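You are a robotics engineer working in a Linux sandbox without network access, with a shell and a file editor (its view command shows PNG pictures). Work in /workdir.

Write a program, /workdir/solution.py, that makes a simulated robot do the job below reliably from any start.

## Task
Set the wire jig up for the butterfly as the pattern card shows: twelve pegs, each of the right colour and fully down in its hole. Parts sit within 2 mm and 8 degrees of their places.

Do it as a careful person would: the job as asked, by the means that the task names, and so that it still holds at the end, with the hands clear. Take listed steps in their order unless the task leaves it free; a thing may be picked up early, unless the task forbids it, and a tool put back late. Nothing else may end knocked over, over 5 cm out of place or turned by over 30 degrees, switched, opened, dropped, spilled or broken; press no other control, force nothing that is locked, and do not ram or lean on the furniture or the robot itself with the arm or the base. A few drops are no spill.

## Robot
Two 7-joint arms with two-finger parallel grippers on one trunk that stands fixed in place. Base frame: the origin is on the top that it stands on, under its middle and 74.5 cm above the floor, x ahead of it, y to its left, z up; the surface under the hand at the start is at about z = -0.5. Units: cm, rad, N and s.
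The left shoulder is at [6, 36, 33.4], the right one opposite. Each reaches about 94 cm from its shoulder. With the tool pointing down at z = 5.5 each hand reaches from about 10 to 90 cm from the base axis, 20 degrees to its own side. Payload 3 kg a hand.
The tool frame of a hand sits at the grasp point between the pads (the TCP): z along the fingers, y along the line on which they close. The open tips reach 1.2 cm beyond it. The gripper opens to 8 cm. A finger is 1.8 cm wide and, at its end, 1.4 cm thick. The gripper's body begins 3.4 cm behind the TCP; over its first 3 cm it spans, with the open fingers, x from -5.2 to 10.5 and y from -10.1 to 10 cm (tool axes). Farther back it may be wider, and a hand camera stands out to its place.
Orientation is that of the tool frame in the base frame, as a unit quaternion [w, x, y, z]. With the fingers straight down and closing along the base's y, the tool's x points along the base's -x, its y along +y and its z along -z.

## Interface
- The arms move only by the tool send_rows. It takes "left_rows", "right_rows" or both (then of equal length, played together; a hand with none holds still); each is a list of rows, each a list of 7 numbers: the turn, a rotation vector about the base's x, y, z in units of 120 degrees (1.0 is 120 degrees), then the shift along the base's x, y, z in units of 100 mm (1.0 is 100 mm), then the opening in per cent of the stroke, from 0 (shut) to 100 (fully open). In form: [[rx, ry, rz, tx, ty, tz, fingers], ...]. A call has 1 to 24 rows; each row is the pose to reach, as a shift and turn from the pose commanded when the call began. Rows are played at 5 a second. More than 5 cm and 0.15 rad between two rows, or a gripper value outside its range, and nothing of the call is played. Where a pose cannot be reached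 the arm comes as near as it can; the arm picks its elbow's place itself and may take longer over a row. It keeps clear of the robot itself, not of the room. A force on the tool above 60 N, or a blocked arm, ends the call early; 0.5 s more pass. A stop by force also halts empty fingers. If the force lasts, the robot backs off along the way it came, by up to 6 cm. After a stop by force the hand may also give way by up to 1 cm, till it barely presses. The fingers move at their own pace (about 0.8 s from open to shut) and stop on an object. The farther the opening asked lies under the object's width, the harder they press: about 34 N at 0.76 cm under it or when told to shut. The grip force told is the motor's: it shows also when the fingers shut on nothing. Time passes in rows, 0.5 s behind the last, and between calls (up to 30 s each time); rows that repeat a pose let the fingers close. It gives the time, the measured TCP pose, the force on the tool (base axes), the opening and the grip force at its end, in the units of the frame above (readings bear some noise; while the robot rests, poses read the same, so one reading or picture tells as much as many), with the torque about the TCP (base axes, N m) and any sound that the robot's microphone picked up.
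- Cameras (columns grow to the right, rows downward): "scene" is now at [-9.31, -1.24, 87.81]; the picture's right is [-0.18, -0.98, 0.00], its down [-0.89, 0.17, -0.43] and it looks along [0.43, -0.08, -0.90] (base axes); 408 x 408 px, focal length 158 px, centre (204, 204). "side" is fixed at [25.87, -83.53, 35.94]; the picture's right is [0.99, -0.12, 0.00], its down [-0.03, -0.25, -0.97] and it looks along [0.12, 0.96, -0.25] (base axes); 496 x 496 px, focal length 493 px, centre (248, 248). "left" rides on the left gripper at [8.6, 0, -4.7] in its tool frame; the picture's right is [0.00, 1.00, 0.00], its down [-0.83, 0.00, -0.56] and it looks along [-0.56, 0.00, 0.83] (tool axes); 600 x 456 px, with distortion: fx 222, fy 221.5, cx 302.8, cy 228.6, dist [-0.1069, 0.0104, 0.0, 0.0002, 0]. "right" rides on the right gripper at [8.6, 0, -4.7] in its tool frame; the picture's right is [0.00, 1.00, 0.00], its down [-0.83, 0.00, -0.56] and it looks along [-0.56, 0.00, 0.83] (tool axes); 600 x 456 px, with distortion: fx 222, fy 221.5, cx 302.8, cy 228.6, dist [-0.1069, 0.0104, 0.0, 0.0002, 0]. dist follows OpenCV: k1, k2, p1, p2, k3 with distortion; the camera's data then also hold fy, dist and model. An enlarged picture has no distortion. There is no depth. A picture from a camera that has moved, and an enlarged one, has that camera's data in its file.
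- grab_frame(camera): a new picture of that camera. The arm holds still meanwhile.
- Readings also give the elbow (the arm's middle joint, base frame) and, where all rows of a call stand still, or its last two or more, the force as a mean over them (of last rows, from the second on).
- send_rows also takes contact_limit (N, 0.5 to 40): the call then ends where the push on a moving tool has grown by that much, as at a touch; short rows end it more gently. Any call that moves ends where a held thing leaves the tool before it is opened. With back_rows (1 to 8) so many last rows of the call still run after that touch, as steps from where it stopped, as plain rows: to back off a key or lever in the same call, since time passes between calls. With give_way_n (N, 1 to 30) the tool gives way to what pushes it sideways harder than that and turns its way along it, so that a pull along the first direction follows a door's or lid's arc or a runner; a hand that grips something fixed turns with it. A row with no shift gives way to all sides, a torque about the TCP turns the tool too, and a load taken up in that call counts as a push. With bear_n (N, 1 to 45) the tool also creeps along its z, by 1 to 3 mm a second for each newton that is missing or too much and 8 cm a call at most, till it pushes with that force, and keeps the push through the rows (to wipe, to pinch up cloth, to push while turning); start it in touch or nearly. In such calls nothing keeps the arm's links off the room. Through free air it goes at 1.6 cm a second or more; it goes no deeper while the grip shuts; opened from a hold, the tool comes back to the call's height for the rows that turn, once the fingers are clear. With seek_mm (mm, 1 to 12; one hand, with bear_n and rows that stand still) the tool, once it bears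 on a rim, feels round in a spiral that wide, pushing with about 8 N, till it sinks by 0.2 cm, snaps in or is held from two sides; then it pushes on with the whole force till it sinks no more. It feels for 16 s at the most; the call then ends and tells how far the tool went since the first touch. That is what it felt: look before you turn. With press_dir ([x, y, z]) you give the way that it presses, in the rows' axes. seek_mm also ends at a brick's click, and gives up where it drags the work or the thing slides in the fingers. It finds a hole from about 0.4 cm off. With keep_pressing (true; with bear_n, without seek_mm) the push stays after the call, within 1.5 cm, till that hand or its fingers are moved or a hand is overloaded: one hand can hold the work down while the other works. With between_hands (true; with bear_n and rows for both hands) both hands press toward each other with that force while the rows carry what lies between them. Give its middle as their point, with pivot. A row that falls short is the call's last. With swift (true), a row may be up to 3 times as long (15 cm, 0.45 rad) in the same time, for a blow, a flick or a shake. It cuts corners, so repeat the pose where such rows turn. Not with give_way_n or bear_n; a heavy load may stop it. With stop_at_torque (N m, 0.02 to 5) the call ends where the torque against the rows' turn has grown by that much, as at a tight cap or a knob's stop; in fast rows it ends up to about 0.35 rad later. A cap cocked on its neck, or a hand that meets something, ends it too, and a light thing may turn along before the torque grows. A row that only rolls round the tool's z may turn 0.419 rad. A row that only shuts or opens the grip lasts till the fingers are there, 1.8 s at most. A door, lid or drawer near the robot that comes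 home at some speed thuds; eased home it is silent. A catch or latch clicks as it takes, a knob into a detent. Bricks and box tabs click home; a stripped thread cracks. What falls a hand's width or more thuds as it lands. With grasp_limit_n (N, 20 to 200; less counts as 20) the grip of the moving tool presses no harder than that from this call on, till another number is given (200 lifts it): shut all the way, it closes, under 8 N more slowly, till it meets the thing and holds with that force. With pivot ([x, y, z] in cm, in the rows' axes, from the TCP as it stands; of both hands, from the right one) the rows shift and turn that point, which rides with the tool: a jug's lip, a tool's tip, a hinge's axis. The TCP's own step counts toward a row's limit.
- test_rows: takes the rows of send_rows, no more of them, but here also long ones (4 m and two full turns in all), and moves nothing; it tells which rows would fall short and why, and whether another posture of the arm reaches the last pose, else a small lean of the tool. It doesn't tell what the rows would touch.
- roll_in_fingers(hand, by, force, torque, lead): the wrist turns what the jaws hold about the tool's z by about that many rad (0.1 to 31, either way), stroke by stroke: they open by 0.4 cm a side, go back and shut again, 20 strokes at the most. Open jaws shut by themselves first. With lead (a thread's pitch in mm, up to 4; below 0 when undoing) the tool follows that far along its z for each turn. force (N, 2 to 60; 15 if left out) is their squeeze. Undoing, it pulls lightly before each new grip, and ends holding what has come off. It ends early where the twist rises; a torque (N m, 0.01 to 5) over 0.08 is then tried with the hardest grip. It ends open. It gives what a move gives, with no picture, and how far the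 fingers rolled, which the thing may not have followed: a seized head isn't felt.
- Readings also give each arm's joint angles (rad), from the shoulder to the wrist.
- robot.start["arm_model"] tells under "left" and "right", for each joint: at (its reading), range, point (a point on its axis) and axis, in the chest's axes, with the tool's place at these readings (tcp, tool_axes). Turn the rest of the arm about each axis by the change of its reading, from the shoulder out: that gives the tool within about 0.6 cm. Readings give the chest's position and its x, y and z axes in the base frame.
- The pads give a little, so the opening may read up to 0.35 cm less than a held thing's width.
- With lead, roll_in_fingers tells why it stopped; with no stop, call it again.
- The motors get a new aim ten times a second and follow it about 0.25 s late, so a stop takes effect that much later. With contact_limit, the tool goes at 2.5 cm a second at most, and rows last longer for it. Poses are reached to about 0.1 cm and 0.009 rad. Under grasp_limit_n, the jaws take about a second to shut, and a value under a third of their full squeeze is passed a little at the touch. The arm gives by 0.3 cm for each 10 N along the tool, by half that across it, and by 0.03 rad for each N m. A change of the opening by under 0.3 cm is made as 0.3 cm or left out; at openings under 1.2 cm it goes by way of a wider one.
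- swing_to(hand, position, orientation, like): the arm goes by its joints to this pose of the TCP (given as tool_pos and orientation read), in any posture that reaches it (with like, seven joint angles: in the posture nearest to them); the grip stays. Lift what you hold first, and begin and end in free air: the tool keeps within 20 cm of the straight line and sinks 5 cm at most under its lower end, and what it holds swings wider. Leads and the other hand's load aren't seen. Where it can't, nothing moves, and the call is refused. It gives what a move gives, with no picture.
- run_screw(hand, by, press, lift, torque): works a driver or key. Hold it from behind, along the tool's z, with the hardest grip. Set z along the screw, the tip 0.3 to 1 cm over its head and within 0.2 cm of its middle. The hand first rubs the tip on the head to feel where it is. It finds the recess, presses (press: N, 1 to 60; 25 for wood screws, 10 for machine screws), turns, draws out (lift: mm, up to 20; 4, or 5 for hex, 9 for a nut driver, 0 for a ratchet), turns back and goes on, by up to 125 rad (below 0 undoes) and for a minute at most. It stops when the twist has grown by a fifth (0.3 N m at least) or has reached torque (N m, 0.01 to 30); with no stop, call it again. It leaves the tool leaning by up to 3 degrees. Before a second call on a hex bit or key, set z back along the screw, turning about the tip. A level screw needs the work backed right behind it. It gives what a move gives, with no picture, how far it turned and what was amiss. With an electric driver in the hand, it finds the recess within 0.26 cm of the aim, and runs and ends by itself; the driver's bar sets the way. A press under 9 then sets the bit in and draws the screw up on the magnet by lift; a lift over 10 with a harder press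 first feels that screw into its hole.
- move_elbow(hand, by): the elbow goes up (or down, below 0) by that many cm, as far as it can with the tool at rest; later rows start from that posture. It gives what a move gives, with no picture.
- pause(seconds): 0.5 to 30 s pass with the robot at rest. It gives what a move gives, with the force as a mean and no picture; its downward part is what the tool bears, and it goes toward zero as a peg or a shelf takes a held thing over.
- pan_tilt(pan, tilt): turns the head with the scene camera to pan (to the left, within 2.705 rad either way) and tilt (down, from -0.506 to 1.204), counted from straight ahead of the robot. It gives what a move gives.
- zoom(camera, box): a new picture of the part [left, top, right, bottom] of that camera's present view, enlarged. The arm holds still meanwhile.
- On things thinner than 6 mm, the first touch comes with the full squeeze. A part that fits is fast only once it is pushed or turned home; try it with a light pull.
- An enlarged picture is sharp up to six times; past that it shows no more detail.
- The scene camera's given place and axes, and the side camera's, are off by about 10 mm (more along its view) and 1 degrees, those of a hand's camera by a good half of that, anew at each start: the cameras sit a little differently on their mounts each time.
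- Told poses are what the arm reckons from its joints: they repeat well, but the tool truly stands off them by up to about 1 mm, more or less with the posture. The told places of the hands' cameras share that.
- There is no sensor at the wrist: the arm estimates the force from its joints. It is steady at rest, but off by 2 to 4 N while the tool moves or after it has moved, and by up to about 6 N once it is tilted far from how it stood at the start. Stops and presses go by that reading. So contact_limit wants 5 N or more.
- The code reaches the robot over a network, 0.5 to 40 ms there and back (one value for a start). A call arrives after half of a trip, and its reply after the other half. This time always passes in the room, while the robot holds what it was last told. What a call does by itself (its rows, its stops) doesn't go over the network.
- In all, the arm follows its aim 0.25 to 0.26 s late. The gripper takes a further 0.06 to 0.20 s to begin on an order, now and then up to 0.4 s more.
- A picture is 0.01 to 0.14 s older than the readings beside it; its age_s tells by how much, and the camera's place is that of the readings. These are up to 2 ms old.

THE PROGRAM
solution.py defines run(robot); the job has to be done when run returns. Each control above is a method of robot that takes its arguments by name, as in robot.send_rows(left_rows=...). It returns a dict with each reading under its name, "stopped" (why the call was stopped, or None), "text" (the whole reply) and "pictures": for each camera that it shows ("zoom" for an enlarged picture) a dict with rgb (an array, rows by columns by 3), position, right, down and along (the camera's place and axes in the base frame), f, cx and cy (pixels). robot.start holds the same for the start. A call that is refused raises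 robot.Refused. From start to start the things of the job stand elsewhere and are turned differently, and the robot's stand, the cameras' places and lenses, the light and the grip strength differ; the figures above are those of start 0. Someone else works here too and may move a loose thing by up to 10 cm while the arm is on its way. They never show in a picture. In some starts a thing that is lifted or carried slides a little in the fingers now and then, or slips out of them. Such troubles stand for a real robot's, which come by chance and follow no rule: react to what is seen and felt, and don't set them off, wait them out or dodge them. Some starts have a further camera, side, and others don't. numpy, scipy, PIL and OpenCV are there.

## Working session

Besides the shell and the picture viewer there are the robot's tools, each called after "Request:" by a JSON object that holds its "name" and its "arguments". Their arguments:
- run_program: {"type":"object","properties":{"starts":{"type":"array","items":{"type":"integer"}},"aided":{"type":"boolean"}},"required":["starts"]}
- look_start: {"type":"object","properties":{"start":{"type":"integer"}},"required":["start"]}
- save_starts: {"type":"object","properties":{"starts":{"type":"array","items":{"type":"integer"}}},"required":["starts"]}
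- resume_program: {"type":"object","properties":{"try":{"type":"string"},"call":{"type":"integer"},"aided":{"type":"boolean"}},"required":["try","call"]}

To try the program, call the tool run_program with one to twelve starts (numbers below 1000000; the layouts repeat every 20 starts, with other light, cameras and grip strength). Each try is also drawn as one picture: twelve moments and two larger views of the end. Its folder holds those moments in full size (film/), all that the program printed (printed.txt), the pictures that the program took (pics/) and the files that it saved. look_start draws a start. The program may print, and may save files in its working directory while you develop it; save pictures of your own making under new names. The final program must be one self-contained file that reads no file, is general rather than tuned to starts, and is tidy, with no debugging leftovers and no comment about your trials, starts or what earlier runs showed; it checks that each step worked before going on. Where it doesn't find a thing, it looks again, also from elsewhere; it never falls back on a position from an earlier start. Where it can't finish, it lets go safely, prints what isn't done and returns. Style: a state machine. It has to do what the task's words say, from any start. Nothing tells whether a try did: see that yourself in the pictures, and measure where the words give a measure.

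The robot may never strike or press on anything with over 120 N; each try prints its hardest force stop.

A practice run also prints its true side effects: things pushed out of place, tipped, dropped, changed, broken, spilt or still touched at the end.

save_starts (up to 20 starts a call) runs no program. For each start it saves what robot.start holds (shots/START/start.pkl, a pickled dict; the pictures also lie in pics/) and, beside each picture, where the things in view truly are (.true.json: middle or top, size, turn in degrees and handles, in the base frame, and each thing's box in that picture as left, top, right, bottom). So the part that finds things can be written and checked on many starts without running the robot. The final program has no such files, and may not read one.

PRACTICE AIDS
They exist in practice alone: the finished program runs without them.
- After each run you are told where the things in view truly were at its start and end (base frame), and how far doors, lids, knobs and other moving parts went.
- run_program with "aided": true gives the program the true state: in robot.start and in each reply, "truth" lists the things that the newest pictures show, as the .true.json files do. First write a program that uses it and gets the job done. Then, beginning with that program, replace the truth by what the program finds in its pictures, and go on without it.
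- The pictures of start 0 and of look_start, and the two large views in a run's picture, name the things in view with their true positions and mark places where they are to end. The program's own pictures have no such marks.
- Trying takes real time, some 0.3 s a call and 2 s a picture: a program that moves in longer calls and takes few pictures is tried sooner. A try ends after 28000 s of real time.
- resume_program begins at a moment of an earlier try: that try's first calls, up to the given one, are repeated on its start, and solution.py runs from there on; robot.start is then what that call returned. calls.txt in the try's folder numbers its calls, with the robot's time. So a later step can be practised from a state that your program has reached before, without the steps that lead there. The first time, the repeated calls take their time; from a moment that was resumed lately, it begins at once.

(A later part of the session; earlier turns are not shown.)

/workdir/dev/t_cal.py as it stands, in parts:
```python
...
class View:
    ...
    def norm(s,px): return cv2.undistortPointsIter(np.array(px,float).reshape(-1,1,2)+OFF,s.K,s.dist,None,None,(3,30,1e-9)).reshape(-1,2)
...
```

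```bash
cd /workdir && cat > dev/check027.py <<'EOF'
import numpy as np
D={21000:((27.3,-2.2,1.2,-103),"32.6 2.7 2.6 29.8 -9.0 2.6 24.3 2.6 2.6 22.5 -5.2 2.6 29.2 -2.7 2.6 25.3 -1.8 2.6 29.1 5.6 2.6 25.4 -10.0 2.6 33.6 -1.6 2.6 32.7 -5.6 2.6 23.3 7.0 2.6 19.6 -8.6 2.6"),
22101:((32.9,-.5,1.7,-91),"37.0 5.4 3.1 36.8 -6.6 3.1 29.0 3.5 3.1 28.8 -4.5 3.1 34.9 -0.6 3.1 30.9 -0.5 3.1 33.0 7.4 3.1 32.8 -8.5 3.1 27.0 7.5 3.1 38.9 -2.7 3.1 38.9 1.4 3.1 26.8 -8.4 3.1"),
23202:((31.4,-2.5,1.6,-79),"34.2 4.1 3 36.5 -7.7 3 26.7 0.6 3 28.2 -7.3 3 33.4 -2.2 3 29.4 -2.9 3 29.9 5.3 3 33.0 -10.4 3 37.7 -3.4 3 27.0 -11.6 3 36.9 0.6 3 24.0 4.2 3"),
24303:((29.4,2.4,1.2,-173),"23.9 -2.3 2.7 35.9 -0.9 2.7 32.9 6.8 2.7 24.9 5.8 2.7 29.2 4.3 2.7 21.5 1.4 2.7 37.4 3.3 2.7 29.7 0.4 2.7 20.8 7.4 2.7 32.1 -3.4 2.7 36.7 9.3 2.7 28.1 -3.8 2.7"),
25404:((30.6,.9,1.3,-91),"34.7 6.8 2.8 34.5 -5.2 2.8 26.7 5.0 2.8 26.5 -3.0 2.8 32.6 0.9 2.8 28.6 0.9 2.8 30.8 8.9 2.8 30.4 -7.1 2.8 24.8 9.1 2.8 36.6 -1.2 2.8 36.6 2.8 2.8 24.4 -7.0 2.8"),
26507:((26.8,1.8,.7,-175),"33.1 -1.6 2.2 21.2 -2.8 2.2 30.4 6.1 2.2 22.4 5.4 2.2 26.6 3.8 2.2 18.8 1.0 2.2 34.7 2.5 2.2 27.0 -0.2 2.2 29.4 -4.0 2.2 25.4 -4.4 2.2 18.2 7.0 2.2 34.2 8.5 2.2"),
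27611:((29.3,4.5,1.3,-84),"32.6 10.9 2.7 33.9 -1.0 2.7 24.9 8.1 2.7 25.8 0.1 2.7 31.3 4.7 2.7 27.3 4.3 2.7 28.4 12.5 2.7 30.2 -3.5 2.7 22.4 11.8 2.7 24.2 -4.1 2.7 35.0 7.2 2.7 35.5 3.2 2.7"),
28715:((29.3,.5,.8,-79),"32.1 7.1 2.2 34.3 -4.7 2.2 24.6 3.6 2.2 26.1 -4.2 2.2 31.3 0.8 2.2 27.3 0.1 2.2 27.8 8.3 2.2 30.8 -7.4 2.2 35.6 -0.4 2.2 24.9 -8.5 2.2 34.8 3.6 2.2 21.9 7.2 2.2"),
29817:((28.4,-1.9,.8,-5),"34.7 1.6 2.3 22.8 2.6 2.3 32.0 -6.2 2.3 24.1 -5.6 2.3 28.6 0.1 2.3 20.4 -1.2 2.3 36.4 -2.6 2.3 28.2 -3.9 2.3 26.9 4.3 2.3 35.9 -8.6 2.3 30.9 3.9 2.3 20.0 -7.2 2.3"),
30918:((27.9,2.4,1.4,-102),"33.0 7.5 2.9 30.5 -4.3 2.9 24.8 7.2 2.9 23.1 -0.7 2.9 29.8 2.0 2.9 25.9 2.8 2.9 29.5 10.3 2.9 26.2 -5.4 2.9 34.1 3.2 2.9 33.4 -0.8 2.9 23.6 11.5 2.9 20.4 -4.2 2.9")}
cols="bbrrggggyyyy"
for s,(j,t) in D.items():
    p=np.array(t.split(),float).reshape(-1,3)-j[:3]; a=np.radians(j[3])
    l=p[:,:2]@np.array([[np.cos(a),-np.sin(a)],[np.sin(a),np.cos(a)]]); n=np.round(l/2).astype(int)
    print(s," ".join(sorted(c+":"+"ABCDEFGHI"[i+4]+str(k+4) for c,(i,k) in zip(cols,n))),"max off %.2f"%np.linalg.norm(l-2*n,axis=1).max(),"dz",set(np.round(p[:,2],1).tolist()))
EOF
python dev/check027.py; cmp solution.py runs/027_start30918/solution.py && cmp solution.py final_a.py && echo unchanged
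```

```text
21000 b:B6 b:H6 g:A4 g:E3 g:E5 g:I4 r:C2 r:G2 y:A1 y:D7 y:F7 y:I1 max off 0.10 dz {1.4}
22101 b:B6 b:H6 g:A4 g:E3 g:E5 g:I4 r:C2 r:G2 y:A1 y:D7 y:F7 y:I1 max off 0.11 dz {1.4}
23202 b:B6 b:H6 g:A4 g:E3 g:E5 g:I4 r:C2 r:G2 y:A1 y:D7 y:F7 y:I1 max off 0.12 dz {1.4}
24303 b:B6 b:H6 g:A4 g:E3 g:E5 g:I4 r:C2 r:G2 y:A1 y:D7 y:F7 y:I1 max off 0.10 dz {1.5}
25404 b:B6 b:H6 g:A4 g:E3 g:E5 g:I4 r:C2 r:G2 y:A1 y:D7 y:F7 y:I1 max off 0.11 dz {1.5}
26507 b:B6 b:H6 g:A4 g:E3 g:E5 g:I4 r:C2 r:G2 y:A1 y:D7 y:F7 y:I1 max off 0.13 dz {1.5}
27611 b:B6 b:H6 g:A4 g:E3 g:E5 g:I4 r:C2 r:G2 y:A1 y:D7 y:F7 y:I1 max off 0.10 dz {1.4}
28715 b:B6 b:H6 g:A4 g:E3 g:E5 g:I4 r:C2 r:G2 y:A1 y:D7 y:F7 y:I1 max off 0.10 dz {1.4}
29817 b:B6 b:H6 g:A4 g:E3 g:E5 g:I4 r:C2 r:G2 y:A1 y:D7 y:F7 y:I1 max off 0.09 dz {1.5}
30918 b:B6 b:H6 g:A4 g:E3 g:E5 g:I4 r:C2 r:G2 y:A1 y:D7 y:F7 y:I1 max off 0.12 dz {1.5}
unchanged
```

View /workdir/runs/027_start24303/film.png

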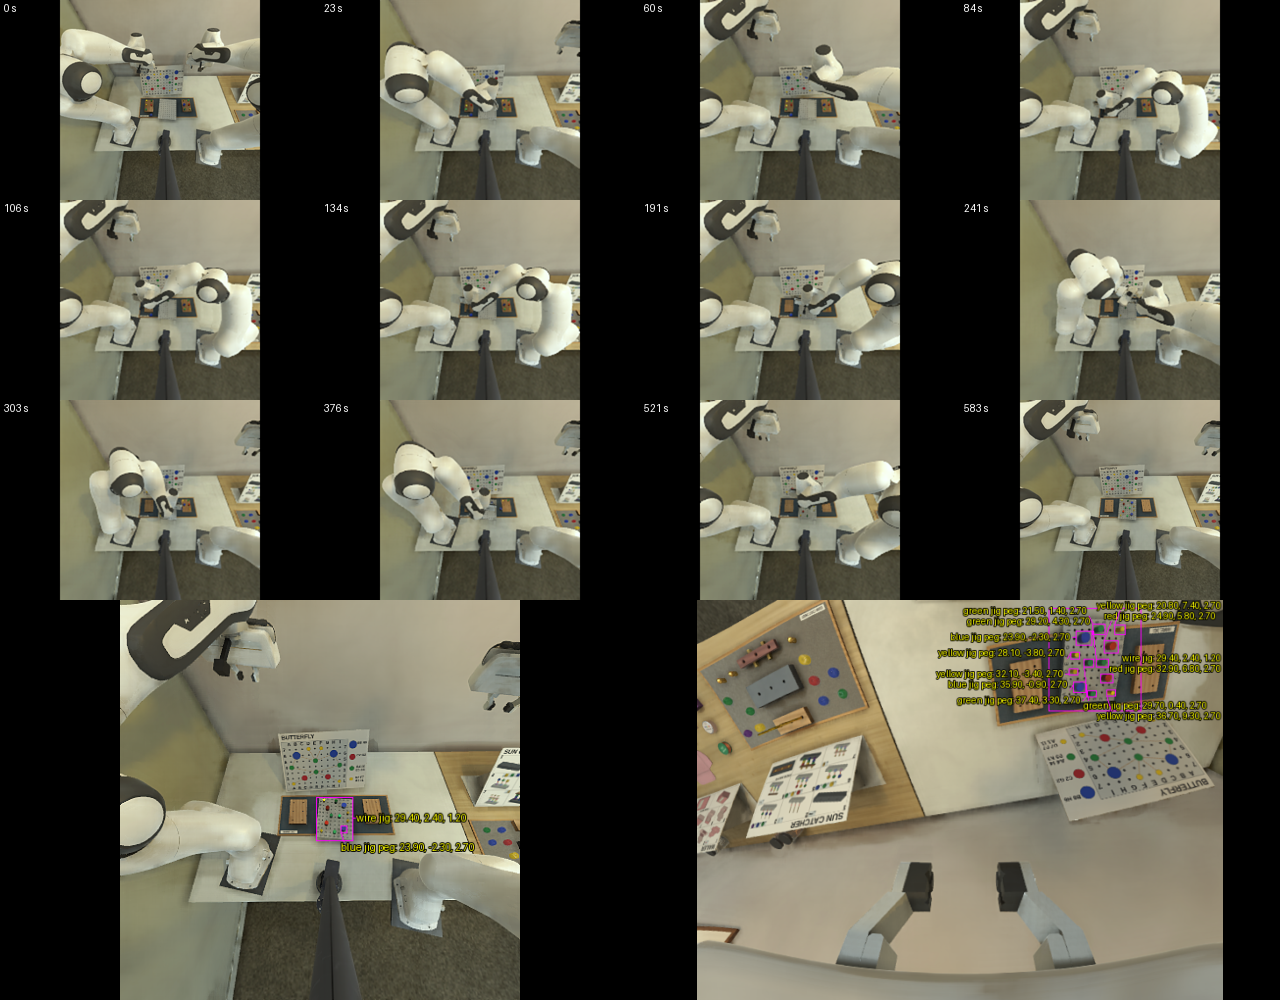

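View /workdir/runs/027_start26507/film.png

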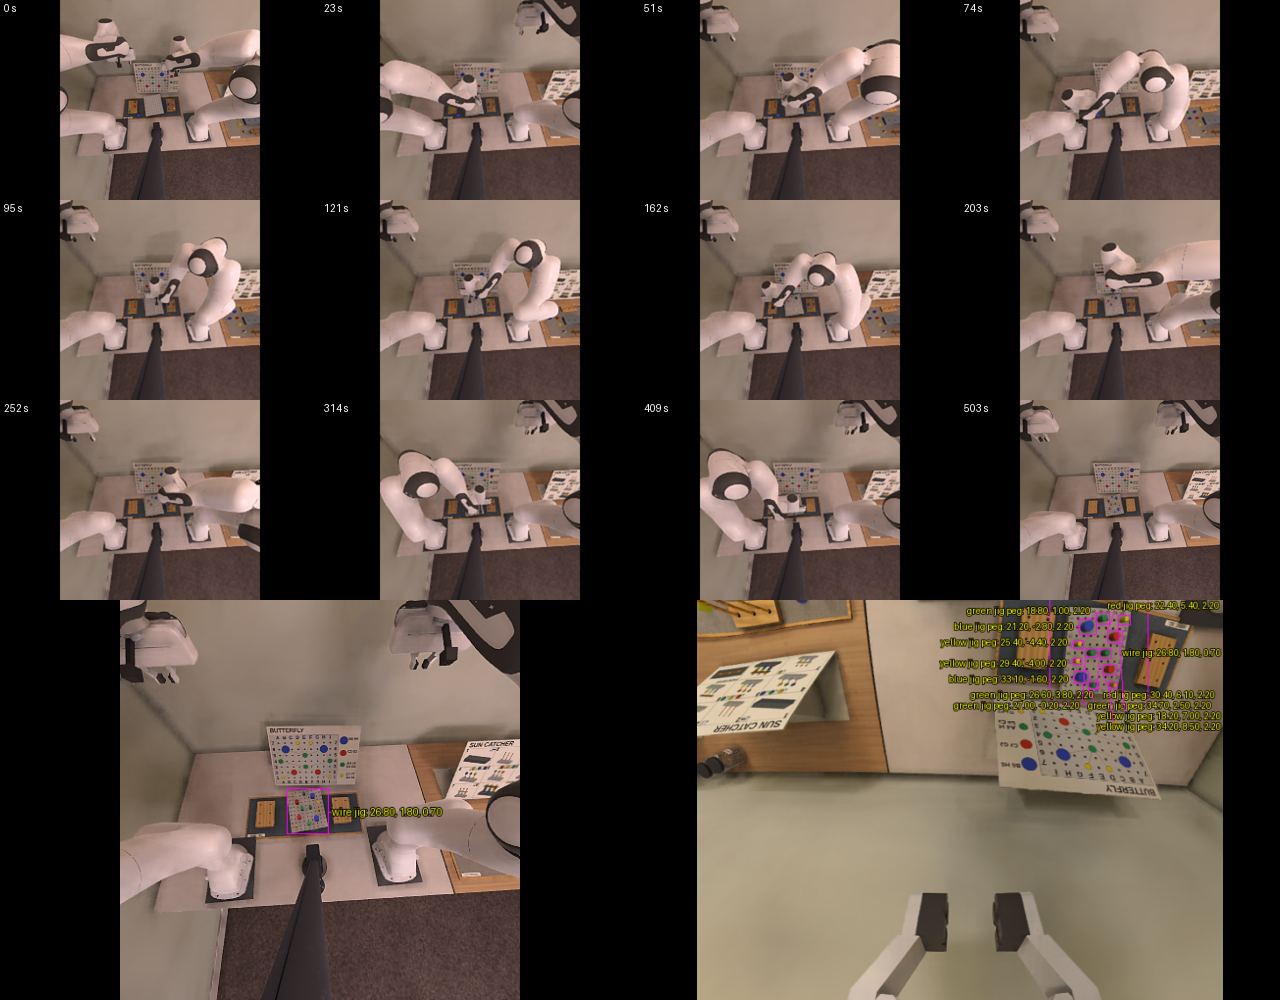

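View /workdir/runs/027_start21000/film.png

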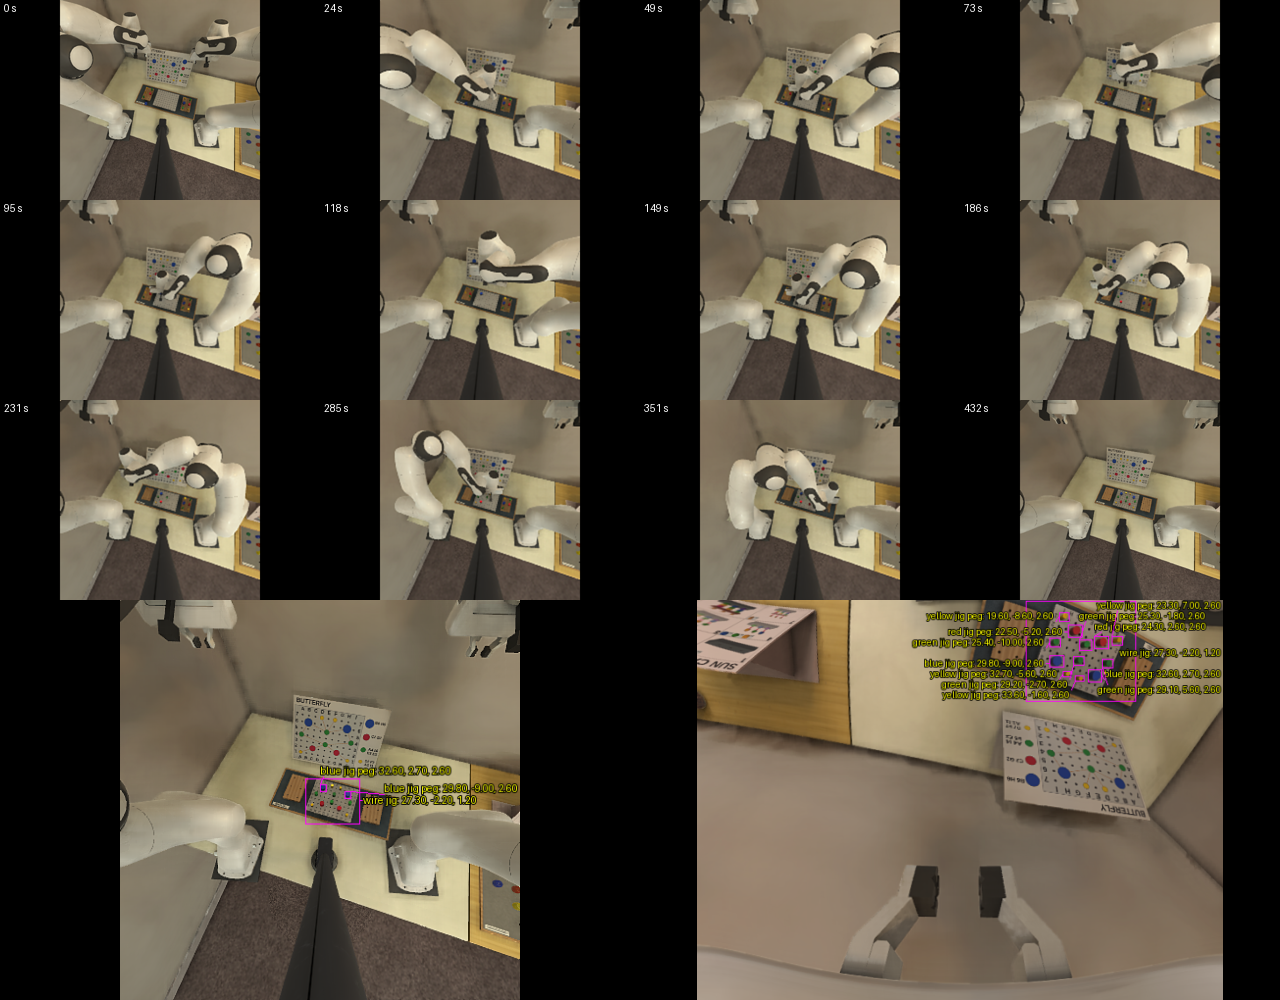

